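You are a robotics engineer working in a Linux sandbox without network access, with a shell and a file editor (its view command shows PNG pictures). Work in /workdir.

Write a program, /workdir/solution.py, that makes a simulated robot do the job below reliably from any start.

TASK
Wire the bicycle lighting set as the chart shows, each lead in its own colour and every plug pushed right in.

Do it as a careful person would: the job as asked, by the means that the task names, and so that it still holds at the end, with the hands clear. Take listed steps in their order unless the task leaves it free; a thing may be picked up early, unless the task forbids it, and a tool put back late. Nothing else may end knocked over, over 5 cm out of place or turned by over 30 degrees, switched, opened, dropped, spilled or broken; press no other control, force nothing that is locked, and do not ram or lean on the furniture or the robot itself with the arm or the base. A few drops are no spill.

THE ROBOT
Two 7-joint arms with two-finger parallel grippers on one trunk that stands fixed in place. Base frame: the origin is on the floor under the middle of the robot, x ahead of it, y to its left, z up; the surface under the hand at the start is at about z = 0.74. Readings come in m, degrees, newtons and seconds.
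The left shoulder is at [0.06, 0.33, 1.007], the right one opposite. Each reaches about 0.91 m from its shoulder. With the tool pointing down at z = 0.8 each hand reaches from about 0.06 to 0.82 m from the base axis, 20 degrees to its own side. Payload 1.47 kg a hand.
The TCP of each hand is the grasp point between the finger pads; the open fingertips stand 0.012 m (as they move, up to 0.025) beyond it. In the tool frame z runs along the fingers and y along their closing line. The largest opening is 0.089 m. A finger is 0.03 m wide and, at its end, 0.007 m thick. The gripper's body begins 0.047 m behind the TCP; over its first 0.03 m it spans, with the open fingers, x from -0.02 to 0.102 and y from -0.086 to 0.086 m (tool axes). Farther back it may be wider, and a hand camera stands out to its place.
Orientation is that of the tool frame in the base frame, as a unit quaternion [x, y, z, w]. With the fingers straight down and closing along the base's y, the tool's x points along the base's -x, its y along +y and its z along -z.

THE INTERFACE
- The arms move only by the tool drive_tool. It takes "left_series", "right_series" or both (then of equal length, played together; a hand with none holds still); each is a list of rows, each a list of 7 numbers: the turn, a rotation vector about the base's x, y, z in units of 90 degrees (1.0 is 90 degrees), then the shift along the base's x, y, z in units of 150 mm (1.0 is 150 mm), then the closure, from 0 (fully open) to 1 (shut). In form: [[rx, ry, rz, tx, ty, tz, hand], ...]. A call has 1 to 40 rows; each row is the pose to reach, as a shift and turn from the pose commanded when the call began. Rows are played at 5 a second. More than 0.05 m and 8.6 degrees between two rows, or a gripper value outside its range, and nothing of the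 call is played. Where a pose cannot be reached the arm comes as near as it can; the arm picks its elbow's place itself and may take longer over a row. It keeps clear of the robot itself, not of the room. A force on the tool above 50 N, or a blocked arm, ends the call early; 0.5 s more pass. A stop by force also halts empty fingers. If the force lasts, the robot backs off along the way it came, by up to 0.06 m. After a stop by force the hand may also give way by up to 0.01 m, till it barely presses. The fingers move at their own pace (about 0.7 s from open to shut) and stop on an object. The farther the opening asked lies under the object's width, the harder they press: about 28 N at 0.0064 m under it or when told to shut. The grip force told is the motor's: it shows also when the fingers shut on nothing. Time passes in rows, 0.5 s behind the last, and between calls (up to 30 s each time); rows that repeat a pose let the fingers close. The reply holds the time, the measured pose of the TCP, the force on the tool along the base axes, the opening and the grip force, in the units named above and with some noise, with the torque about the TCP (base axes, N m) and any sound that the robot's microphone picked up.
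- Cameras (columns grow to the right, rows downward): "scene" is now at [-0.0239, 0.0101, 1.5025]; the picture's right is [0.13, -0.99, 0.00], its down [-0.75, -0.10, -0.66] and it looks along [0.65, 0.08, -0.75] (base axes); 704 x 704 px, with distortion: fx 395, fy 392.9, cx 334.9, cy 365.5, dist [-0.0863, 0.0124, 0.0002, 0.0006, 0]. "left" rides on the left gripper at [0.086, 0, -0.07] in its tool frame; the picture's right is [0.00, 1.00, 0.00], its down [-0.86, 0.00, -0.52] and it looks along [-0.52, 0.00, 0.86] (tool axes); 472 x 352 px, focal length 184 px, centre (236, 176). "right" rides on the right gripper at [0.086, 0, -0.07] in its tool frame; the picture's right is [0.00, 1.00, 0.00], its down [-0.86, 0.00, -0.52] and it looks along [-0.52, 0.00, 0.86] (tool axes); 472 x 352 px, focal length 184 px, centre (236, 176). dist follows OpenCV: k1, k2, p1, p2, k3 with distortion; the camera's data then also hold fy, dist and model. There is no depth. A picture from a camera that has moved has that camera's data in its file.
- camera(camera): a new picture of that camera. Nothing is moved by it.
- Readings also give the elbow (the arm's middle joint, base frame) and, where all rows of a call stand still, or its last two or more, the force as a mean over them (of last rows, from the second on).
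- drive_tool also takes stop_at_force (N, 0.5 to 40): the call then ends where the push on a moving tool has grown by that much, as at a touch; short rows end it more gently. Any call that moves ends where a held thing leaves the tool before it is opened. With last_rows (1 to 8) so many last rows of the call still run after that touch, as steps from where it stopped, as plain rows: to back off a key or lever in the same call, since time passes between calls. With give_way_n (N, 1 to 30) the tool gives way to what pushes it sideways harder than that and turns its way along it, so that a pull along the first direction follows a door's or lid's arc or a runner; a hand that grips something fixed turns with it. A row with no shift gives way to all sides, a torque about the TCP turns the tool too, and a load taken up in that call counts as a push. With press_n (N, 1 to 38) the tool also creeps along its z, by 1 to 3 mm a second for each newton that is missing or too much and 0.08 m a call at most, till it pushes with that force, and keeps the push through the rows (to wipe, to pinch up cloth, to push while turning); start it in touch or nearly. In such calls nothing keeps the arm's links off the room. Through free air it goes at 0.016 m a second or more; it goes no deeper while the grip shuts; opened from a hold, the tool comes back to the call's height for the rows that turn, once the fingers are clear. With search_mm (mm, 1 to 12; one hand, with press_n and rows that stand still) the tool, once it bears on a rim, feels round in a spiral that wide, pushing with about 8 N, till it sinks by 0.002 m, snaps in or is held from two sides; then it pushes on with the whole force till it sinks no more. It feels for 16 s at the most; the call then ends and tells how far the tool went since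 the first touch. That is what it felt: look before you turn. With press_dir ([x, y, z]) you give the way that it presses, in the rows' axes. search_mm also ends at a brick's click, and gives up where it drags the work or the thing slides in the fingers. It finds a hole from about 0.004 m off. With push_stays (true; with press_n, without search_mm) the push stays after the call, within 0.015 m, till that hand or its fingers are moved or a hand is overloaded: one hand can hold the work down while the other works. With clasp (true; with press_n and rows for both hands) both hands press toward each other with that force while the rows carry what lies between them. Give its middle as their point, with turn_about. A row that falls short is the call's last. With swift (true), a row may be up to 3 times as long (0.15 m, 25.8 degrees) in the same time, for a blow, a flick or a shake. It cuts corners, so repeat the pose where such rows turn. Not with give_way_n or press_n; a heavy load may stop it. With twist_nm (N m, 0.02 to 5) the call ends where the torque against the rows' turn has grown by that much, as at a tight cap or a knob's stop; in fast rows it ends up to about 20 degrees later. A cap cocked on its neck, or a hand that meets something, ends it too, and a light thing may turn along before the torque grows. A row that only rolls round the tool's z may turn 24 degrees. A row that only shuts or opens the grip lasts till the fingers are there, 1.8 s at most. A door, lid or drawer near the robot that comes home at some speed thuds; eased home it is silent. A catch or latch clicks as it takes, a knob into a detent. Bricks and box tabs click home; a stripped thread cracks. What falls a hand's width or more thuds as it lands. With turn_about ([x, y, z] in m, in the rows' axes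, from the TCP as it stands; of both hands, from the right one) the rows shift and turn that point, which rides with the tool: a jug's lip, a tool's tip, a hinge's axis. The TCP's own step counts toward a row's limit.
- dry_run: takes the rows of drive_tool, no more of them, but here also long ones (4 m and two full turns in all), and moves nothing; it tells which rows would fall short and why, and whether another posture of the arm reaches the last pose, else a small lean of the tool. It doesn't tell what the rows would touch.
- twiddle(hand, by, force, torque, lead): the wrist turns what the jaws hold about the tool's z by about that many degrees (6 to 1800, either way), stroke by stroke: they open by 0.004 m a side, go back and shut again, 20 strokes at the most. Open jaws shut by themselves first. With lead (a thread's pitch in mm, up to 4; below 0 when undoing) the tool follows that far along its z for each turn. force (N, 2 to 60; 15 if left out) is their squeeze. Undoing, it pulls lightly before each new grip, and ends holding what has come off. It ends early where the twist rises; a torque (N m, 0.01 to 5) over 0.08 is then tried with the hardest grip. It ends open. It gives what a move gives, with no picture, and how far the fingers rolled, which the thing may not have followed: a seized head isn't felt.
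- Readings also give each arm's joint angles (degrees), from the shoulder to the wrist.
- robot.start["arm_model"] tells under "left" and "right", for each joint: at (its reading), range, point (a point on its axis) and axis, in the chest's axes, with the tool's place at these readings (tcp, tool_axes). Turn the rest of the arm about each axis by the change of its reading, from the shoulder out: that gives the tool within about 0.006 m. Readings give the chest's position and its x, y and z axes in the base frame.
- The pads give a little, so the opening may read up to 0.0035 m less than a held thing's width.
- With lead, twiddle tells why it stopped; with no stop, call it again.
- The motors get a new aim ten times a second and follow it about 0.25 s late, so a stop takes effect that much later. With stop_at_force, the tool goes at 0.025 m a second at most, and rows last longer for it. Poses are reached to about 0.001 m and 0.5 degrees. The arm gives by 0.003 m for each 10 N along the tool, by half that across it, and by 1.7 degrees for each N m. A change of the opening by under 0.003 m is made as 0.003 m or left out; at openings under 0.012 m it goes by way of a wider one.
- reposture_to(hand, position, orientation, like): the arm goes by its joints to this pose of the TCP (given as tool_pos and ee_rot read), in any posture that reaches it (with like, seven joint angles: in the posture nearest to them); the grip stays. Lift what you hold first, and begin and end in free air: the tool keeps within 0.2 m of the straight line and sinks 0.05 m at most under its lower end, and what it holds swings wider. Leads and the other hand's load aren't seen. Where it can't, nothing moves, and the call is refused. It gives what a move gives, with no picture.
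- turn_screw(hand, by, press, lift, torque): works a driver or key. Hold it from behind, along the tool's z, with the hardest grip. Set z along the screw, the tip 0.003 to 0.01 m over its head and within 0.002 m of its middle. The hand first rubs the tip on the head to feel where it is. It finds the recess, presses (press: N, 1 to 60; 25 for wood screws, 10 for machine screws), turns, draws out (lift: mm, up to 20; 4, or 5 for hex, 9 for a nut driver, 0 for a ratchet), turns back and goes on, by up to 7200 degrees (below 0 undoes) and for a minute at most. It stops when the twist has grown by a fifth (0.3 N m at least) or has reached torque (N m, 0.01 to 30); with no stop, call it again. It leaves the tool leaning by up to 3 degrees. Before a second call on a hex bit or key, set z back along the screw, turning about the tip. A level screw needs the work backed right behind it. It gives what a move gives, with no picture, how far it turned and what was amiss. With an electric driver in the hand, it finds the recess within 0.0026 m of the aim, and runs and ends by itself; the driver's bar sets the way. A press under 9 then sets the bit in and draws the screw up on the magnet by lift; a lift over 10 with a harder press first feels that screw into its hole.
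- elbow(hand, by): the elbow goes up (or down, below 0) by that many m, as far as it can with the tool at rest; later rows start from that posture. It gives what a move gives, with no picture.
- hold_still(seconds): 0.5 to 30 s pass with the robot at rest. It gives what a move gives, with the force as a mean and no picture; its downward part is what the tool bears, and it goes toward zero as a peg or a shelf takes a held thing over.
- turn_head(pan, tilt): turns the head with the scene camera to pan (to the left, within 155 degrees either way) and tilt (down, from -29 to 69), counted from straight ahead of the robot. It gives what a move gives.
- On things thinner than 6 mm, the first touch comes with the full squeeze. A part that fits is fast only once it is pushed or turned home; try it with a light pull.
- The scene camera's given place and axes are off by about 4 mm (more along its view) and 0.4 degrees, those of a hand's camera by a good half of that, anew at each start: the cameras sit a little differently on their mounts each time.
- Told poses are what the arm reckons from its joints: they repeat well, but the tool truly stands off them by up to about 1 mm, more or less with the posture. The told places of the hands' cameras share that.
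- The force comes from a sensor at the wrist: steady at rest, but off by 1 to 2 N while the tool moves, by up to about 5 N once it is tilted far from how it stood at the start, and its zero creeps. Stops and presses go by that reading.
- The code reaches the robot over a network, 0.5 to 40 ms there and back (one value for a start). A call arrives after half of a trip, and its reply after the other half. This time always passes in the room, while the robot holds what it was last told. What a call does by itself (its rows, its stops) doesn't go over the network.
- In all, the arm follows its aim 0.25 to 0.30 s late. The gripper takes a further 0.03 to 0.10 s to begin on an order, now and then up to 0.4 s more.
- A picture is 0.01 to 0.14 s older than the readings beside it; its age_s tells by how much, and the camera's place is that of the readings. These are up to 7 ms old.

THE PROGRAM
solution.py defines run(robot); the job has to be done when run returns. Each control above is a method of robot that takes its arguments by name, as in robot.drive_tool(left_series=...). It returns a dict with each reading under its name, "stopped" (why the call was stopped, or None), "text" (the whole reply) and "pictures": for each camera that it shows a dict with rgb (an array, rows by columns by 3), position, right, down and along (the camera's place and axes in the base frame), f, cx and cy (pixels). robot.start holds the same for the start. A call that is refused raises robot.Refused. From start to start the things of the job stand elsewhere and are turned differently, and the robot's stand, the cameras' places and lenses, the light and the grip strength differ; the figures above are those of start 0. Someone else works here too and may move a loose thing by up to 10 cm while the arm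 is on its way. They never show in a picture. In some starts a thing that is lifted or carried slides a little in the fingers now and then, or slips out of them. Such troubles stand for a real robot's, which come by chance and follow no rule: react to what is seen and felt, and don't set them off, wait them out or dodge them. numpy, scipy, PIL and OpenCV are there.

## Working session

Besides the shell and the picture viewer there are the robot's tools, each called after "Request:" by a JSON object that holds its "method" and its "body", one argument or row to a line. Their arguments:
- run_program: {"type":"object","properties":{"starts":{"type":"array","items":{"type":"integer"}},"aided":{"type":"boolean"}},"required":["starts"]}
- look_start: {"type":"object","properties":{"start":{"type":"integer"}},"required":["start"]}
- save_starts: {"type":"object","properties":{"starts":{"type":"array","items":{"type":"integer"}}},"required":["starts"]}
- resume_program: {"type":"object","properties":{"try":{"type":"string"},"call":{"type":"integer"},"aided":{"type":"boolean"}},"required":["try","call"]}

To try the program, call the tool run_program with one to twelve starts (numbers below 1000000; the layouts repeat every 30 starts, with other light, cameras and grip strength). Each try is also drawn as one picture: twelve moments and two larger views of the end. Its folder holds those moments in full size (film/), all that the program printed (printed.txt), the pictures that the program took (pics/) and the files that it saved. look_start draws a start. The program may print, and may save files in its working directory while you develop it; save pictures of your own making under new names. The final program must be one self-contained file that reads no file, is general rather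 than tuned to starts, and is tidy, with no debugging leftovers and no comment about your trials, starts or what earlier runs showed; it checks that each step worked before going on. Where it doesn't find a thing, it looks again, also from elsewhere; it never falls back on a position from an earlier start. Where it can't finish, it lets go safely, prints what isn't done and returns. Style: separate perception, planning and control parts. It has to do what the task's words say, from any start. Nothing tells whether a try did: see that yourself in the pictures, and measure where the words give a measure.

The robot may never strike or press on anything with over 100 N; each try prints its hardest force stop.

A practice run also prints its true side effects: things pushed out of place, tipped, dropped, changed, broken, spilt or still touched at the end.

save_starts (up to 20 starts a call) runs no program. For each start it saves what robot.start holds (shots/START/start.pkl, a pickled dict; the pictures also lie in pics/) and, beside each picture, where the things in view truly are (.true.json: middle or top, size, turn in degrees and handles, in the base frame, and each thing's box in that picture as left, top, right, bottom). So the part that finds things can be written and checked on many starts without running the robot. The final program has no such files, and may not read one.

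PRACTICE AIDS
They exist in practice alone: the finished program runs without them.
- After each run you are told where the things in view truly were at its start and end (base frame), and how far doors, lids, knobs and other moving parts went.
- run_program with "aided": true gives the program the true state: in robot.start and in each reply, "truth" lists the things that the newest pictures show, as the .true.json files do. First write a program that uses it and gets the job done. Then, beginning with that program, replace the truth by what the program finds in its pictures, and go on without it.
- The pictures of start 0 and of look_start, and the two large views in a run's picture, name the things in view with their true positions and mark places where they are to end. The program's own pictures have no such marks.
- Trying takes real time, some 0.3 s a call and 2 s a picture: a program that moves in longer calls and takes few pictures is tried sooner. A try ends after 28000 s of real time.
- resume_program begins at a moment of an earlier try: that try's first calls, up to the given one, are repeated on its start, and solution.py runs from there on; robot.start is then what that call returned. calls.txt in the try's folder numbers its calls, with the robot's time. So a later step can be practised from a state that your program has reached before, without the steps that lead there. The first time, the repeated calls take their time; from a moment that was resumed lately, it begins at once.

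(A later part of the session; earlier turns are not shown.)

```bash
cd /workdir; sed -n 1,330p src/b_perc.py
```

```text
# ============================================================================
# Perception
# ============================================================================

class View:
    """A picture with its camera's geometry, corrected by a shift and a turn of the mount."""

    def __init__(self, picture, correction=(0, 0, 0, 0, 0, 0)):
        self.rgb = np.asarray(picture["rgb"])
        axes = np.array([picture["right"], picture["down"], picture["along"]], float)
        self.position = np.array(picture["position"], float) + np.array(correction[:3]) @ axes
        self.axes = Rotation.from_rotvec(correction[3:]).as_matrix() @ axes
        self.focal = np.array([picture["f"], picture.get("fy", picture["f"])])
        self.centre = np.array([picture["cx"], picture["cy"]]) - 0.5
        self.distortion = picture.get("dist")
        self._masks = {}

    def project(self, points):
        local = (points - self.position) @ self.axes.T
        flat = local[..., :2] / np.maximum(local[..., 2:], 1e-3)
        if self.distortion is not None:
            k1, k2, p1, p2, k3 = self.distortion
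            x, y = flat[..., 0], flat[..., 1]
            r = np.minimum(x * x + y * y, 3)
            gain = 1 + r * (k1 + r * (k2 + r * k3))
            flat = np.stack([x * gain + 2 * p1 * x * y + p2 * (r + 2 * x * x),
                             y * gain + p1 * (r + 2 * y * y) + 2 * p2 * x * y], -1)
        return flat * self.focal + self.centre

    def sample(self, image, points, outside=0):
        """The image's values where these points of the room appear."""
        pixels = np.clip(self.project(points), -9, 9999).astype("f4").reshape(-1, 2)
        padded = np.resize(pixels, (len(pixels) // 1024 + 1, 1024, 2))
        values = cv2.remap(image, padded, None, cv2.INTER_LINEAR, borderValue=outside)
        values = values.reshape(-1, *image.shape[2:])[:len(pixels)]
        return values.reshape(points.shape[:-1] + image.shape[2:])

    def pixel_size(self, point):
        return float((point - self.position) @ self.axes[2]) / self.focal[0]

    @cached_property
    def log_grey(self):
        return np.log(self.rgb.mean(2).astype("f4") + 15)


class TableView(View):
    """A view of the table before the board; the table's grey is its colour reference."""

    def __init__(self, picture, board, correction=(0, 0, 0, 0, 0, 0)):
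        super().__init__(picture, correction)
        spots = grid(np.arange(-TABLE_FRONT + 0.02, -0.02, 0.006), np.arange(-0.55, 0.55, 0.006))
        seen = self.sample(self.rgb, board.point(*spots.T, 0))
        seen = seen[seen.min(1) > 0]
        if len(seen) < 50:
            seen = self.rgb.reshape(-1, 3)
        seen = seen[seen.sum(1) >= 0.6 * np.percentile(seen.sum(1), 75)]
        self.table_colour = np.maximum(np.median(seen, 0), 1).astype("f4")

    @cached_property
    def balanced(self):
        return self.rgb.astype("f4") / self.table_colour

    @cached_property
    def tint(self):
        return hue_and_chroma(self.balanced)

    @cached_property
    def light(self):
        """How brightly the table round each pixel is lit; 1 where nothing shades it."""
        grey = np.uint8(np.clip(self.balanced.mean(2) * 100, 0, 255))
        small = cv2.medianBlur(cv2.resize(grey, None, fx=0.25, fy=0.25), 15)
        return np.maximum(cv2.resize(small, grey.shape[::-1]) / np.float32(100), 0.6)

    def mask(self, colour):
        """About 1 where the picture shows a lead of this colour, 0 on the bare table."""
        if colour not in self._masks:
            hue, chroma = self.tint
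            if colour == "white":
                mask = (self.balanced.min(2) / self.light - 1) / 1.1 * np.clip(2 - chroma / 0.25, 0, 1)
            else:
                own, strength = TINTS[colour]
                likeness = np.clip(2.5 - 2 * abs(wrap(hue - own)) / (13 if own < 90 else 30), 0, 1)
                mask = likeness * chroma / strength / np.minimum(self.light, 1)
            self._masks[colour] = np.clip(mask, 0, 1.1).astype("f4")
        return self._masks[colour]

    def others(self, colour):
        """The same for the leads of all other colours."""
        return np.max([self.mask(other) for other in COLOURS if other != colour], 0)

    def on_level(self, points, z):
        """The points at height z that appear in the same places as these."""
        sight = points - self.position
        return self.position + sight * (z - self.position[2]) / sight[..., 2:]


def hue_and_chroma(rgb):
    a = rgb[..., 0] - (rgb[..., 1] + rgb[..., 2]) / 2
    b = (rgb[..., 1] - rgb[..., 2]) * 0.866
    return np.degrees(np.arctan2(b, a)), np.hypot(a, b)


def blur(image, sigma):
    return cv2.GaussianBlur(image, (0, 0), sigma)


def climb(contrast, numbers, steps, bands):
    """From a pose's five numbers to the pose with the most contrast across its outline.

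    It goes in four rounds of ever shorter steps; `bands` are how far from the outline each looks.
    """
    strides = grid(*[(0, -step, step) if step else (0,) for step in steps])
    for scale, band in zip((1, 0.5, 0.25, 0.1), bands):
        for _ in range(4):
            trials = numbers + scale * strides
            best = contrast(trials, band).argmax()
            numbers = trials[best]
            if best == 0:
                break
    return Pose(*numbers[:3], wrap(numbers[3]), numbers[4])


# ---- the board and its sockets ---------------------------------------------

def board_pattern():
    """Points on the board (depth, along, height), each with how light it looks."""
    points = []
    for socket, a in enumerate(SOCKET_ALONG):
        if socket in DEVICE_SOCKETS:
            for side in (-0.022, 0, 0.022):
                points += [(0, a + side, 0.034, -1), (0, a + side, 0.05, -1),
                           (-0.025, a + side, 0, 0.6)]
            points += [(0, a + side, 0.021, 0.2) for side in (-0.012, 0, 0.012)]
            points += [(-0.004, a + side, 0.012, 0.3) for side in (-0.046, 0.046)]
        else:
            points += [(0, a, 0.058, 1), (0, a + 0.017, 0.058, -0.3), (0, a - 0.017, 0.058, -0.3),
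                       (0, a, 0.03, -0.3), (-0.025, a, 0, 0.6), (0.012, a, 0.071, 1)]
    return np.array(points)


def find_board(view):
    """The board to about a centimetre, from the head's view; None if it isn't seen."""
    pattern = board_pattern()
    lightness = unit(pattern[:, 3] - pattern[:, 3].mean())

    def match(places, image):
        scores = []
        for part in np.array_split(places, len(places) // 8000 + 1):
            points = pattern[:, :3] @ heading_axes(part[:, 2], 0)
            points += np.c_[part[:, :2], np.full(len(part), TABLE_Z)][:, None]
            seen = view.sample(image, points)
            seen -= seen.mean(1, keepdims=True)
            scores.append(seen @ lightness / (np.linalg.norm(seen, axis=1) + 0.5))
        return np.concatenate(scores)

    places = grid(np.arange(0.45, 0.9, 0.008), np.arange(-0.3, 0.3, 0.012), np.arange(-24, 25, 2))
    best = places[np.argsort(-match(places, blur(view.log_grey, 1.5)))[:12]]
    steps = grid(*[np.arange(-4, 5)] * 3) * (0.002, 0.002, 0.3)
    places = (best[:, None] + steps).reshape(-1, 3)
    scores = match(places, blur(view.log_grey, 0.6))
    return Board(*places[scores.argmax()]) if scores.max() > 0.55 else None


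def find_rings(view, board, reach):
    """The pixels of the socket mouths that lie within `reach` of where they are expected."""
    step, rim = 0.0005, 11
    steps = int(reach / step)
    radius = np.hypot(*np.meshgrid(*[np.arange(-rim, rim + 1) * step] * 2))
    across, up = np.meshgrid(*[np.arange(-steps - rim, steps + rim + 1) * step] * 2)
    matches = {}
    for socket, along in enumerate(SOCKET_ALONG):
        mouth = board.point(0, along, SOCKET_HEIGHT)
        column, row = view.project(mouth)
        sight = board.local(mouth) - board.local(view.position)
        in_view = 10 < column < view.rgb.shape[1] - 10 and 10 < row < 0.85 * view.rgb.shape[0]
        if in_view and np.linalg.norm(sight) < min(0.32, 2 * sight[0]):
            shine = 1.0 if socket in DEVICE_SOCKETS else 0.25
            ring = np.select([radius < 0.0023, radius < 0.0034], [shine / 2 - 1, shine], 0)
            patch = view.sample(view.log_grey, board.point(0, along + across, SOCKET_HEIGHT + up))
            matches[socket] = cv2.matchTemplate(patch, blur(ring.astype("f4"), 1.2),
                                                cv2.TM_CCOEFF_NORMED)
    if not matches:
        return {}
    votes = sum(cv2.dilate(np.maximum(m, 0) ** 2, np.ones((5, 5))) for m in matches.values())
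    rows, columns = np.indices(votes.shape)
    near = np.hypot(rows - rows.flat[votes.argmax()], columns - columns.flat[votes.argmax()]) <= 7
    rings = {}
    for socket, match in matches.items():
        i, j = np.unravel_index(np.where(near, match, -1).argmax(), match.shape)
        around = match[max(i - 1, 0):i + 2, max(j - 1, 0):j + 2]
        if around.shape == (3, 3) and match[i, j] >= max(0.55, around.max()):
            offset = (np.array([j + peak(*around[1]), i + peak(*around[:, 1])]) - steps) * step
            rings[socket] = view.project(
                board.point(0, SOCKET_ALONG[socket] + offset[0], SOCKET_HEIGHT + offset[1]))
    return rings


def peak(before, top, after):
    """The summit of the parabola through three values, counted from the middle one."""
    return 0.5 * (before - after) / min(before - 2 * top + after, -1e-9)


def calibrate(pictures, board):
    """Fit the board's place and a hand camera's mounting to the socket mouths in its pictures.

    Returns both, or None if too few mouths agree.
    """
    def errors(values, sightings):
        fitted, correction = Board(*values[:3]), values[3:]
        parts = [correction * 90]
        for picture, rings in zip(pictures, sightings):
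            view = View(picture, correction)
            parts += [view.project(fitted.point(0, SOCKET_ALONG[socket], SOCKET_HEIGHT)) - pixel
                      for socket, pixel in rings.items()]
        return np.concatenate(parts)

    values = np.r_[board.x, board.y, board.yaw, np.zeros(6)]
    for reach, used in ((0.028, pictures[:1]), (0.009, pictures), (0.004, pictures)):
        sightings = [find_rings(View(p, values[3:]), Board(*values[:3]), reach) for p in used]
        fit = least_squares(errors, values, args=(sightings,), loss="soft_l1", f_scale=0.7,
                            x_scale=np.r_[0.003, 0.003, 0.2, [0.003] * 6])
        values = fit.x
    agreeing = np.sum(np.linalg.norm(fit.fun[6:].reshape(-1, 2), axis=1) < 1)
    if agreeing < 10 or sum(len(rings) >= 2 for rings in sightings) < 3:
        return None
    return Board(*values[:3]), values[3:]


# ---- the chart and the labels ----------------------------------------------

def lettering(word):
    """A word as it would be printed, cut to its ink."""
    sheet = Image.new("L", (520, 80))
    ImageDraw.Draw(sheet).text((10, 10), word, 255, ImageFont.load_default(48), stroke_width=1)
    return np.asarray(sheet.crop(sheet.getbbox()), "f4")


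def word_score(ink, word):
    """How well a word, at the best size and place, matches the writing on a patch."""
    def strokes(image):
        return blur(image, 1.3) - blur(image, 5)

    letters, patch = lettering(word), strokes(np.pad(ink.astype("f4"), 8, "edge"))
    best = -1
    for height, width in itertools.product(range(12, 29, 2), range(60, ink.shape[1], 3)):
        if 0.55 < width / height / len(word) < 1.25:
            pattern = np.pad(cv2.resize(letters, (width, height), interpolation=cv2.INTER_AREA), ((2, 2), (6, 6)))
            best = max(best, cv2.matchTemplate(patch, strokes(pattern), cv2.TM_CCOEFF_NORMED).max())
    return best


def assign(scores, margin):
    """The best one-to-one choice of a column for each row; None if a swap is nearly as good."""
    rows, columns = linear_sum_assignment(-scores)
    chosen = scores[:, columns]
    loss = np.diag(chosen)[:, None] + np.diag(chosen) - chosen - chosen.T
    return list(columns) if loss[np.triu_indices(len(rows), 1)].min() >= margin else None


def read_words(inks, words):
    """Which of the words each of the patches shows, or None."""
    order = assign(np.array([[word_score(ink, word) for word in words] for ink in inks]), 0.12)
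    return order and [words[i] for i in order]


def chart_picture(view, board):
    """The card that leans behind the board, seen square on, 480 by 360."""
    run = np.linspace(-0.95, 0.95, 12)
    rim = np.vstack([grid([0], (-1, 1), run), grid([0], run, (-1, 1))]) * CARD_HALF

    def contrast(cards, band):
        spokes = rim @ heading_axes(cards[:, 3], cards[:, 4])
        inside, outside = (view.sample(view.log_grey, cards[:, None, :3] + scale * spokes)
                           for scale in (1 - band, 1 + band))
        return (inside - outside).mean(1)

    depth, along, turn = grid(np.arange(0.16, 0.3, 0.008), np.arange(-0.2, 0.2, 0.008),
                              np.arange(-20, 21, 2)).T
    cards = many_poses(board.point(depth, along, 0), TABLE_Z + CARD_HEIGHT, board.yaw + turn, -CARD_LEAN)
    card = climb(contrast, cards[contrast(cards, 0.035).argmax()], (0.004, 0.004, 0.004, 1, 1),
                 bands=(0.025, 0.015, 0.015, 0.015))
    left, up = np.meshgrid(np.linspace(1, -1, 480), np.linspace(1, -1, 360))
    return view.sample(view.rgb, card.position + (np.dstack([0 * up, left, up]) * CARD_HALF) @ card.axes)


def read_chart(view, board):
    """(colour, device) for each numbered socket of the switch box, or None."""
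    card = chart_picture(view, board)
    card = card / np.maximum(np.percentile(card.reshape(-1, 3), 75, axis=0), 1).astype("f4")
    ink = 1 - card.mean(2)
    likeness, names = [], []
    for top in 50 + 49 * np.arange(len(SWITCH_SOCKETS)):
        drawn = card[top + 25:top + 42, 75:270].reshape(-1, 3)
        strongest = drawn[np.argsort(hue_and_chroma(drawn)[1])[-300:]].mean(0)
        hue, chroma = hue_and_chroma(strongest)
        coloured = min(chroma / 0.25, 1)
        likeness.append([coloured / (1 + (wrap(hue - own) / 15) ** 2) for own, _ in TINTS.values()]
                        + [1 - coloured])
        names.append(ink[top:top + 48, 270:470])
    colours, devices = assign(np.array(likeness), 0.3), read_words(names, list(DEVICES))
    if not colours or not devices:
        return None
    return [(COLOURS[colour], device) for colour, device in zip(colours, devices)]


def label_ink(view, board, socket):
    across, up = np.meshgrid(np.arange(0.033, -0.033, -0.0004), np.arange(0.034, 0.011, -0.0004))
    return view.sample(view.rgb, board.point(0, SOCKET_ALONG[socket] + across, up)).min(2)


# ---- plugs and cords -------------------------------------------------------

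def outline(poses, eye):
    """Points on the outlines of plugs as seen from `eye`, their outward normals and weights."""
    centres, axes = poses[:, :3], heading_axes(poses[:, 3], poses[:, 4])
    sight = unit(np.einsum("nij,nj->ni", axes, centres - eye))
    core = PLUG_HALF - PLUG_ROUNDING
    points, normals, weights = [], [], []
    for axis, count in enumerate((7, 4, 3)):
        edge = np.eye(3)[axis]
        across = np.cross(edge, sight)
        for normal in (unit(across), -unit(across)):
            corner = np.sign(normal) * core + PLUG_ROUNDING * normal
            places = [corner + t * core * edge for t in np.linspace(-0.9, 0.9, count)]
            if axis == 0:
                places += [t * edge + radius * normal for t, radius in PLUG_TAIL]
            points += places
            normals += [normal] * len(places)
            weights += [np.linalg.norm(across, axis=1) * core[axis] / count] * len(places)
    points, normals, weights = (np.stack(part, 1) for part in (points, normals, weights))
```

```bash
cd /workdir; sed -n 331,640p src/b_perc.py; cat build.sh dev.py dev_trace.py ed.py
```

```text
    return centres[:, None] + points @ axes, normals @ axes, weights / weights.sum(1, keepdims=True)


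def plug_contrast(views, colour, poses, band):
    """How much more of the colour lies just inside these plugs' outlines than just outside."""
    total = 0
    for view in views:
        points, normals, weights = outline(poses, view.position)
        step = normals * max(band, 1.2 * view.pixel_size(poses[0, :3]))
        mask = view.mask(colour)
        contrast = view.sample(mask, points - step) - view.sample(mask, points + step)
        total = total + (contrast * weights).sum(1)
    return total / len(views)


def fit_plug(views, colour, plug, steps):
    return climb(lambda poses, band: plug_contrast(views, colour, poses, band), plug.numbers, steps,
                 bands=(0.002, 0, 0, 0))


def plug_score(view, colour, plug):
    """How well the colour fills this plug's body and no more: near 1 for a plug, 0.3 for a cord."""
    forward = plug.axes[0]
    across = unit(np.cross(forward, plug.position - view.position))
    spots = grid(np.linspace(-0.012, 0.012, 7), (-0.0045, 0, 0.0045))
    body = view.sample(view.mask(colour), plug.position + spots @ np.array([forward, across]))
    points, normals, weights = outline(plug.numbers[None], view.position)
    around = view.sample(view.mask(colour), points + 0.004 * normals)
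    return float(body.mean() - (around * weights).sum())


def cord_behind(view, colour, plug):
    """How plainly a cord of its colour runs on from this plug's tail (0 to 1)."""
    back, bend = np.meshgrid(np.arange(0.002, 0.03, 0.002), np.linspace(-14, 14, 15))
    spots = np.stack([-PLUG_TIP - back, bend * back ** 2, -0.1 * back], -1)
    return float(view.sample(view.mask(colour), plug.position + spots @ plug.axes).mean(1).max())


def find_plugs(view, board, colour):
    """The plugs of this colour that seem to lie on the table, each with a score, best first."""
    depth, along = np.meshgrid(np.arange(-TABLE_FRONT - 0.02, -0.018, 0.002),
                               np.arange(-TABLE_HALF_WIDTH, TABLE_HALF_WIDTH, 0.002))
    points = board.point(depth, along, PLUG_HALF[2])
    bulk = blur(view.sample(view.mask(colour), points), 2.2)
    tops = (bulk == cv2.dilate(bulk, np.ones((7, 7)))) & (bulk > 0.25)
    tops &= cv2.erode(bulk, np.ones((17, 17))) < 0.4 * bulk
    shifts = np.arange(-3, 4) * 0.003
    found = []
    for spot in points[tops][np.argsort(-bulk[tops])[:8]]:
        trials = grid(shifts, shifts, [0], np.arange(-180, 180, 12), [0]) + np.r_[spot, 0, 0]
        contrast = plug_contrast([view], colour, trials, 0.003)
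        rough = Pose(*trials[contrast.argmax()])
        opposite = np.where(abs(wrap(trials[:, 3] - rough.yaw)) > 120, contrast, -1)
        ways = [fit_plug([view], colour, guess, (0.002, 0.002, 0, 5, 0))
                for guess in (rough, Pose(*trials[opposite.argmax()]))]
        plug = max(ways, key=lambda way: plug_contrast([view], colour, way.numbers[None], 0.002)[0]
                   + 0.3 * cord_behind(view, colour, way))
        found.append((plug_score(view, colour, plug), plug))
    plugs = []
    for score, plug in sorted(found, key=lambda pair: -pair[0]):
        if board.local(plug.position)[0] < -0.012 and all(plug.distance(p) > 0.013 for _, p in plugs):
            plugs.append((score, plug))
    return plugs


def measure_plug(views, colour, rough):
    """A plug's pose from several views; level on the table unless it plainly isn't."""
    trials = np.array([(*views[0].on_level(rough.position, z), rough.yaw, pitch)
                       for z in np.arange(PLUG_REST_Z, TABLE_Z + 0.06, 0.002)
                       for pitch in range(-40, 41, 10)])
    free = Pose(*trials[plug_contrast(views, colour, trials, 0.002).argmax()])
    free = fit_plug(views, colour, free, (0.001, 0.001, 0.0015, 3, 4))
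    raised = free.z - PLUG_REST_Z + PLUG_HALF[0] * abs(np.sin(np.radians(free.pitch))) > 0.0025
    if raised and free.z > PLUG_REST_Z:
        return free
    return fit_plug(views, colour, replace(free, z=PLUG_REST_Z, pitch=0), (0.002, 0.002, 0, 4, 0))


def seating_gap(view, colour, seat):
    """How far the plug in a socket stands out from its seat; None if no such plug is there."""
    gaps = np.arange(-0.003, 0.013, 0.00025)
    trials = seat.numbers - np.outer(gaps, np.r_[seat.axes[0], 0, 0])
    gap = float(gaps[plug_contrast([view], colour, trials, 0).argmax()])
    return gap if plug_score(view, colour, seat.shifted(ahead=-gap)) > 0.4 else None


def trace_cord(view, colour, plug, length):
    """Points along a plug's cord, CORD_STEP apart, as far as it can be followed."""
    width = 2 * int(0.012 / view.pixel_size(plug.position)) + 1
    own, other = (np.clip(2 * cv2.morphologyEx(mask, cv2.MORPH_TOPHAT, np.ones((width, width))), 0, 1)
                  for mask in (view.mask(colour), view.others(colour)))
    turns = np.arange(-24, 25, 4)
    spread = np.outer(np.arange(-2, 3) * 0.001, plug.axes[1])
    paths = (plug.position - PLUG_TIP * plug.axes[0] + spread)[:, None]
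    headings, bends, scores = np.full(5, plug.yaw + 180.0), np.zeros(5), np.zeros(5)
    seen, tail_height = np.zeros((5, 1)), paths[0, 0, 2] - CORD_Z
    for step in range(1, int(length / CORD_STEP) + 1):
        heading = headings[:, None] + turns
        points = paths[:, -1:] + CORD_STEP * heading_axes(heading, 0)[..., 0, :]
        points[..., 2] = CORD_Z + tail_height * np.cos(min(step * CORD_STEP / 0.12, 1) * np.pi / 2) ** 2
        gaps = np.linalg.norm(points[:, :, None, :2] - paths[:, None, :-6, :2], axis=3)
        evidence = view.sample(own, points) * (gaps.min(2, initial=1) > 0.005)
        score = (scores[:, None] + np.maximum(evidence, 0.4 * view.sample(other, points))
                 - ((turns - 0.6 * bends[:, None]) / 22) ** 2)
        ranking = np.argsort(-score.ravel())
        cells = np.round(np.dstack([points[..., :2] / 0.002, heading / 10])).astype(int) @ (1, 1 << 12, 1 << 24)
        firsts = np.sort(np.unique(cells.ravel()[ranking], return_index=True)[1])
        kept = np.unravel_index(ranking[firsts[:120]], score.shape)
        paths = np.concatenate([paths[kept[0]], points[kept][:, None]], 1)
        seen = np.c_[seen[kept[0]], evidence[kept]]
        headings, bends, scores = heading[kept], turns[kept[1]], score[kept]
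    return paths[0][:max(np.cumsum(seen[0] - 0.25).argmax(), 3) + 1]


def plug_ahead(cord):
    """The plug that the last points of a traced lead would be."""
    way = unit(cord[-1] - cord[-4])
    return Pose(*(cord[-1] - 0.012 * way)[:2], PLUG_REST_Z, bearing(way))


def facing(view, colour, plug):
    """A plug, turned round if its cord leaves at the other end."""
    ways = [plug, fit_plug([view], colour, turned_round(plug), (0.002, 0.002, 0, 5, 0))]
    cords = [trace_cord(view, colour, way, 0.1) for way in ways]
    ahead, behind = (view.sample(view.mask(colour), cord[2:]).sum() for cord in cords[::-1])
    return ways[int(ahead > 2 * behind)]


@dataclass
class Lead:
    """A lead as it lies: its cord runs from the first end to the second."""
    colour: str
    ends: list                      # the poses of its two plugs
    sockets: list                   # for each end, the socket that it is in, or None
    hidden: list                    # for each end, whether it is only inferred from the cord
    cord: np.ndarray

    @property
    def loose(self):
        return [end for end in (0, 1) if self.sockets[end] is None]

    @cached_property
    def points(self):
        """Along the whole lead, from pin to pin."""
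        first, second = (end.position + np.outer(np.arange(0.024, -0.02, -CORD_STEP), end.axes[0])
                         for end in self.ends)
        return np.vstack([first, self.cord, second[::-1]])

    @property
    def turning(self):
        """1 if it bends to the left on its way from the first end, else -1."""
        points = self.points - self.points[0]
        return 1 if cross(points[:-1], points[1:]).sum() > 0 else -1


def bare_end(view, board, colour):
    """Where a cord of this colour ends, when none of its plugs shows; None if no cord does."""
    tries = grid(np.arange(-TABLE_FRONT, -0.03, 0.004), np.arange(-0.58, 0.58, 0.004), [0.002])
    points = board.point(*tries.T)
    points = points[np.argsort(-view.sample(view.mask(colour), points))[:3000:10]]
    axes = heading_axes(np.arange(0, 180, 10), 0)
    lines = points[:, None, None] + np.linspace(-0.015, 0.015, 7)[:, None] * axes[:, None, 0]
    left, middle, right = (view.sample(view.mask(colour), lines + aside * axes[:, None, 1]).mean(2)
                           for aside in (0.008, 0, -0.008))
    ridge = middle - np.maximum(left, right)
    best, turn = np.unravel_index(ridge.argmax(), ridge.shape)
    if ridge.max() < 0.25:
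        return None
    start = Pose(*points[best], 10 * turn).shifted(ahead=PLUG_TIP)
    return plug_ahead(trace_cord(view, colour, start, CORD_LENGTH))


def find_lead(view, board, colour, seated):
    """The lead of this colour, which is plugged into the sockets `seated`; None if it isn't seen."""
    ends = [board.seat(socket) for socket in seated]
    if len(ends) < 2:
        plugs = [plug for score, plug in find_plugs(view, board, colour) if score > 0.38]
        ends += [facing(view, colour, plug) for plug in plugs[:2 - len(ends)]]
    sockets, hidden = (list(seated) + [None, None])[:2], [len(ends) < 1, len(ends) < 2]
    ends = ends or [bare_end(view, board, colour)]
    if ends[0] is None:
        return None
    if len(ends) == 1:
        cord = trace_cord(view, colour, ends[0], CORD_LENGTH + 0.06)
        return Lead(colour, [ends[0], plug_ahead(cord)], sockets, hidden, cord[:max(len(cord) - 6, 2)])
    first, second = (trace_cord(view, colour, end, 0.65 * CORD_LENGTH) for end in ends)
    lengths = (np.arange(len(first))[:, None] + np.arange(len(second))) * CORD_STEP
    gaps = np.linalg.norm(first[:, None] - second, axis=2)
    i, j = np.unravel_index((gaps + 0.2 * abs(lengths + gaps - CORD_LENGTH)).argmin(), gaps.shape)
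    bridge = np.linspace(first[i], second[j], int(gaps[i, j] / CORD_STEP) + 2)[:-1]
    return Lead(colour, ends, sockets, hidden, np.vstack([first[:i], bridge, second[j::-1]]))


def crossings(view, lead, other):
    """For each place where two leads cross: how surely `other` is the upper one (-1 to 1)."""
    mine, theirs = (view.on_level(each.points, CORD_Z) for each in (lead, other))
    a, b = np.diff(mine[:, :2], axis=0)[:, None], np.diff(theirs[:, :2], axis=0)
    between = theirs[:-1, :2] - mine[:-1, None, :2]
    area = cross(a, b) + 1e-15
    s, t = cross(between, b) / area, cross(between, a) / area
    looks = np.array([np.median(view.sample(view.balanced, each.cord), 0) - 1 for each in (lead, other)])

    def showing(which, place, way):
        """The least share of a lead's colour along its way through a place."""
        spots = grid(np.arange(-0.006, 0.0061, 0.001), np.arange(-0.002, 0.0021, 0.001))
        colours = view.sample(view.balanced, place + spots @ np.array([(*way, 0), (-way[1], way[0], 0)]))
        return ((colours - 1) @ np.linalg.pinv(looks))[:, which].reshape(13, 5).max(1).min()

    found = []
    for i, j in zip(*np.nonzero((s >= 0) & (s < 1) & (t >= 0) & (t < 1))):
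        place = mine[i] + s[i, j] * (mine[i + 1] - mine[i])
        upper = showing(1, place, unit(b[j])) - showing(0, place, unit(a[i, 0]))
        found.append(float(np.clip(3 * upper, -1, 1)))
    return found


class Layout:
    """The leads as they lie at one moment, and the free room between them."""

    CELL = 0.003

    def __init__(self, scene, board, leads):
        self.scene, self.board, self.leads = scene, board, leads
        self._room = {}

    def room(self, colour, points):
        """How far these points are from the nearest lead of another colour."""
        corner = np.array([-TABLE_FRONT - 0.12, -TABLE_HALF_WIDTH])
        if colour not in self._room:
            depth, along = np.meshgrid(np.arange(corner[0], -0.02, self.CELL),
                                       np.arange(corner[1], TABLE_HALF_WIDTH, self.CELL), indexing="ij")
            seen = self.scene.sample(self.scene.others(colour), self.board.point(depth, along, 0.002))
            free = np.uint8((seen < 0.33) | (depth < 0.01 - TABLE_FRONT))
            for lead in self.leads.values():
                if lead.colour != colour:
                    cells = (self.board.local(lead.points)[:, :2] - corner) / self.CELL
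                    cv2.polylines(free, [np.int32(np.round(cells[:, ::-1]))], False, 0)
            self._room[colour] = cv2.distanceTransform(free, cv2.DIST_L2, 5) * self.CELL
        cells = np.round((self.board.local(points)[..., :2] - corner) / self.CELL).astype(int)
        cells = np.clip(cells, 0, np.array(self._room[colour].shape) - 1)
        return self._room[colour][cells[..., 0], cells[..., 1]]

    def lies_over(self, upper, lower):
        """How surely one lead lies over another somewhere (-1 to 1)."""
        return max(crossings(self.scene, self.leads[lower], self.leads[upper]), default=-1)


def measure_cord(views, colour, rough):
    """The pose of the piece of cord near `rough`, from several views; None if there is none."""
    tries = grid(np.arange(-0.018, 0.0181, 0.001), np.arange(-0.03, 0.04, 0.001), np.arange(-30, 31, 6))
    middles = rough.position + tries[:, :1] * rough.axes[1]
    middles[:, 2] = CORD_Z + tries[:, 1]
    axes = heading_axes(rough.yaw + tries[:, 2], 0)
    points = middles[:, None] + np.linspace(-0.01, 0.01, 7)[:, None] * axes[:, None, 0]
    ridges = []
    for view in views:
        left, middle, right = (view.sample(blur(view.mask(colour), 1), points + aside * axes[:, None, 1]).mean(1)
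                               for aside in (0.004, 0, -0.004))
        ridges.append(middle - (left + right) / 2)
    scores = (np.min(ridges, 0) + np.mean(ridges, 0)) / 2
    best = (scores - 3 * abs(tries[:, 1])).argmax()
    return Pose(*middles[best], rough.yaw + tries[best, 2]) if np.min(ridges, 0)[best] > 0.15 else None


@dataclass(frozen=True)
class Surroundings:
    """What lies where the fingers are to go for a thing."""
    covered: bool                   # something runs right over it
    high: bool                      # something passes beside it, higher than its top
    low: bool                       # something lies beside it, lower than its top


def surroundings(views, colour, pose, radius):
    """Look round a plug or a piece of cord for places that show the same lead in all views."""
    heights = np.arange(CORD_Z, pose.z + 0.05, 0.002)
    spots = grid(np.arange(-0.017, 0.0171, 0.001), np.arange(-0.0175, 0.018, 0.001), heights)
    points = spots @ heading_axes(pose.yaw, 0) + (pose.x, pose.y, 0)
    shows = {each: np.array([view.sample(view.mask(each), points) > 0.4 for view in views])
             for each in COLOURS}
    own = shows.pop(colour)
    hidden = own & (spots[:, 2] < pose.z)
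    foreign = np.any([(seen | hidden).all(0) & (seen.sum(0) >= 2) for seen in shows.values()], 0)
    own = own.all(0) & (abs(spots[:, 1]) > max(radius + 0.004, 0.008))

    def levels(filled):
        """For each spot on the table, the middle height of what is over it; nan if nothing is."""
        filled = filled.reshape(-1, len(heights))
        return np.where(filled.any(1), filled @ heights / np.maximum(filled.sum(1), 1), np.nan)

    def present(found):
        return bool(found.sum() >= 8)

    left, level, top = spots[::len(heights), 1], levels(foreign | own), pose.z + radius
    own_over = levels(own) > top - 0.002
    return Surroundings(
        covered=(present((level > top) & (abs(left) < 0.005))
                 or present(own_over & (left > 0)) and present(own_over & (left < 0))),
        high=present(level > top + 0.003),
        low=present((level <= top + 0.003) & (level > pose.z - radius - 0.008)))


cd /workdir; cat src/*.py > sol.py
"""Dev wrapper: logs calls and perception results of sol.py to dbg.txt / log.pkl"""
import sys,pickle,time,traceback,builtins,importlib.util,shutil,os,re
import numpy as np
def fmt(x):
    n=type(x).__name__
    if n=='Pose': return f'({x.x*1000:.1f},{x.y*1000:.1f},{x.z*1000:.1f} y{x.yaw:.1f} p{x.pitch:.1f})'
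    if n=='Grip': return f'Grip({x.ahead*1000:.1f},{x.up*1000:.1f},p{x.pitch:.1f})'
    if n=='Posture': return f'{x.side}{x.wrist}/{x.swivel}'
    if n=='Shift': return f'Shift({x.colour} {fmt(x.posture)} {fmt(x.place)} end {fmt(x.path[-1])})'
    if n=='Board': return f'Board({x.x*1000:.1f},{x.y*1000:.1f},{x.yaw:.2f})'
    if n=='Lead': return f'{x.colour}[{fmt(x.ends)} {x.sockets} {"".join("H" if h else "-" for h in x.hidden)} n{len(x.cord)}]'
    if n=='Arm': return x.side
    if n in('View','TableView'): return f'V{getattr(x,"idx","")}'
    if isinstance(x,(float,np.floating)): return f'{x:.4g}'
    if isinstance(x,np.ndarray): return np.array2string(x,precision=4,suppress_small=True,max_line_width=300) if x.size<10 else f'arr{x.shape}'
    if isinstance(x,dict): return 'pic' if 'rgb' in x else '{'+', '.join(f'{k}:{fmt(v)}' for k,v in x.items())+'}'
    if isinstance(x,(list,tuple)): return '['+', '.join(fmt(v) for v in x[:6])+']'
    if n in('Job','Planner','Layout'): return ''
    if hasattr(x,'__dataclass_fields__'): return n+'('+', '.join((v.colour if type(v).__name__=='Lead' else fmt(v)) for v in (getattr(x,k) for k in x.__dataclass_fields__))+')'
    return str(x)
class Proxy:
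    def __init__(s,robot,out): s.r=robot; s.out=out; s.start=robot.start; s.Refused=robot.Refused; s.n=0; s.pics=[]; s.last=robot.start; s.truth=None
    def __getattr__(s,name):
        f=getattr(s.r,name)
        def call(**kw):
            s.n+=1
            try: r=f(**kw)
            except s.Refused as e: s.out(f'  #{s.n} {name} REFUSED {e}'); raise
            if name=='camera':
                c=kw['camera']; p=r['pictures'][c]; p['idx']=s.n; s.truth=r.get('truth') or []
                s.pics.append((s.n,c,{k:v for k,v in p.items() if k!='rgb'},{k:v for k,v in s.last.items() if k not in('pictures','text','truth','arm_model')},s.truth))
                s.out(f'  #{s.n} cam {c}')
            elif name=='dry_run': s.out(f'  #{s.n} dry',[(k,str(v)[:200]) for k,v in r.items() if 'short' in k])
            else:
                s.last=r; side=kw.get('hand') or ('left' if 'left_series' in kw else 'right')
                opts={k[:5]:(np.round(v).astype(int).tolist() if k=='like' else v) for k,v in kw.items() if k in('stop_at_force','press_n','search_mm','like')}
                s.out(f'  #{s.n} t{r["t"]:.0f} {name[:5]} {side[0]} {opts or ""} p',(np.array(r[side+'_tool_pos'])*1000).round(1).tolist(),'F',r[side+'_wrist_force'],'w',round(r[side+'_grip_width']*1000,1),'J',np.round(r[side+'_joint angles']).astype(int)[[0,1,2,3,6]].tolist(),r.get('heard') or '',r['stopped'] or '')
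            return r
        return call
def restore(sol,P,run,n):
    """Job as it was in try `run` at call n"""
    d='/workdir/runs/'+run.replace('_','_start'); L=pickle.load(open(d+'/log.pkl','rb')); num=int(run.split('_')[1].split('-')[0])
    st=L.get('start') or pickle.load(open(f'/workdir/shots/{num}/start.pkl','rb'))
    P.start=dict(P.start,**{k:st[k] for k in('arm_model','chest axes','chest position')}); P.n=n
    J=sol.Job(P)
    for k,a in J.arms.items(): a.board=sol.Board(*L['cal'][k][0]); a.correction=L['cal'][k][1]; a.closure=1-a.opening/.089
    J.board=sol.Board(*L['cal']['scene'][0]); J.head_correction=L['cal']['scene'][1]
    J.chart=dict(red=(3,0),white=(4,2),green=(5,1),blue=(6,10),yellow=(7,9),orange=(8,11))
    if 'seated' in L: J.seated=set(max((k,v) for k,v in L['seated'] if k<=n)[1])
    else:
        txt=open(d+'/dbg.txt').read(); txt=txt[:txt.index(f'#{n} ')]
        for l in txt.split('\n'):
            m=re.match(r'plug_in \[, \w+, \w+, (\d+)',l)
            if m: cur=int(m.group(1))
            if 'plug is in' in l: J.seated.add(cur)
    return J
def run(robot,hook=None,main=None):
    shutil.copy('/workdir/sol.py','sol_used.py')
    spec=importlib.util.spec_from_file_location('sol','sol_used.py'); sol=importlib.util.module_from_spec(spec); sys.modules['sol']=sol; spec.loader.exec_module(sol)
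    f=open('dbg.txt','w'); out=lambda *a:print(*a,file=f,flush=True)
    P=Proxy(robot,out); recs=[]; said=[]; seated=[(0,())]; job=[]
    def pr(*a): out('>>>',*a); said.append(f'#{P.n} '+' '.join(map(str,a)))
    sol.print=pr
    def trace(owner,name,before=False,extra=None):
        if owner is None or not hasattr(owner,name): return
        fn=getattr(owner,name)
        def w(*a,**k):
            if job: seated.append((P.n,tuple(job[0].seated)))
            if before: out(f'{name}',fmt(list(a)))
            r=fn(*a,**k)
            if not before: out(f'{name}',fmt(list(a)),'->',fmt(r),extra(a,r) if extra else '')
            return r
        setattr(owner,name,w)
    def tr(colour,p):
        T=[t for t in P.truth or [] if t['name']==colour+' plug']
        if not T or p is None: return ''
        t=min(T,key=lambda t:np.linalg.norm(t['centre']-p.position)); return f'TRUTH err {((p.position-t["centre"])@p.axes.T*1000).round(1)} yaw {t["yaw"]+90} tilt {t["tilt"]} z {t["centre"][2]}'
    vi=sol.View.__init__
    def vinit(s,p,*a): vi(s,p,*a); s.idx=p.get('idx')
    sol.View.__init__=vinit
    exec(open('/workdir/dev_trace.py').read(),dict(trace=trace,sol=sol,tr=tr,out=out,fmt=fmt,P=P,recs=recs,np=np))
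    ji=sol.Job.__init__
    def jinit(s,r): ji(s,r); job.append(s)
    sol.Job.__init__=jinit
    if hook: hook(sol,P,out)
    t=time.time()
    try: main(sol,P,out) if main else sol.run(P)
    except Exception: out(traceback.format_exc()); print(traceback.format_exc()[-600:])
    J=job[0]; cal={k:(tuple(vars(a.board).values()) if a.board else None,a.correction) for k,a in J.arms.items()}
    cal['scene']=(tuple(vars(J.board).values()) if J.board else None,J.head_correction)
    pickle.dump(dict(pics=P.pics,cal=cal,grips=recs,seated=seated,start={k:P.start[k] for k in('arm_model','chest axes','chest position')}),open('log.pkl','wb'))
    again=[s for s in said if 'again' in s]; print(len(again),'setbacks;',[s[:60] for s in again[-3:]],said[-1:],'calls',P.n,'real',round(time.time()-t),'sim',P.last['t'])
for n in('calibrate','seating_gap','measure_cord','surroundings'): trace(sol,n)
trace(sol,'measure_plug',extra=lambda a,r:tr(a[1],r))
trace(sol.Planner,'order'); trace(sol.Planner,'putting_back')
trace(sol.Job,'survey',extra=lambda a,r:' '.join(fmt(l) for l in r.leads.values() if l.loose))
for n in('wire','place','shift','inspect','let_go'): trace(sol.Job,n,True)
trace(sol.Job,'pick')
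trace(sol.Job,'push_home',extra=lambda a,r:'short %s'%(((a[2].position-a[1].pose.position)*1000).round(1)))
trace(sol.Arm,'reach_down')
def edit(p,*pairs):
    s=open(p).read()
    for a,b in pairs:
        assert s.count(a)==1,(p,a,s.count(a))
        s=s.replace(a,b)
    open(p,'w').write(s)
def between(p,a,b,new):
    s=open(p).read(); i=s.index(a); j=s.index(b,i) if b else len(s)
    open(p,'w').write(s[:i]+new+s[j:])
```

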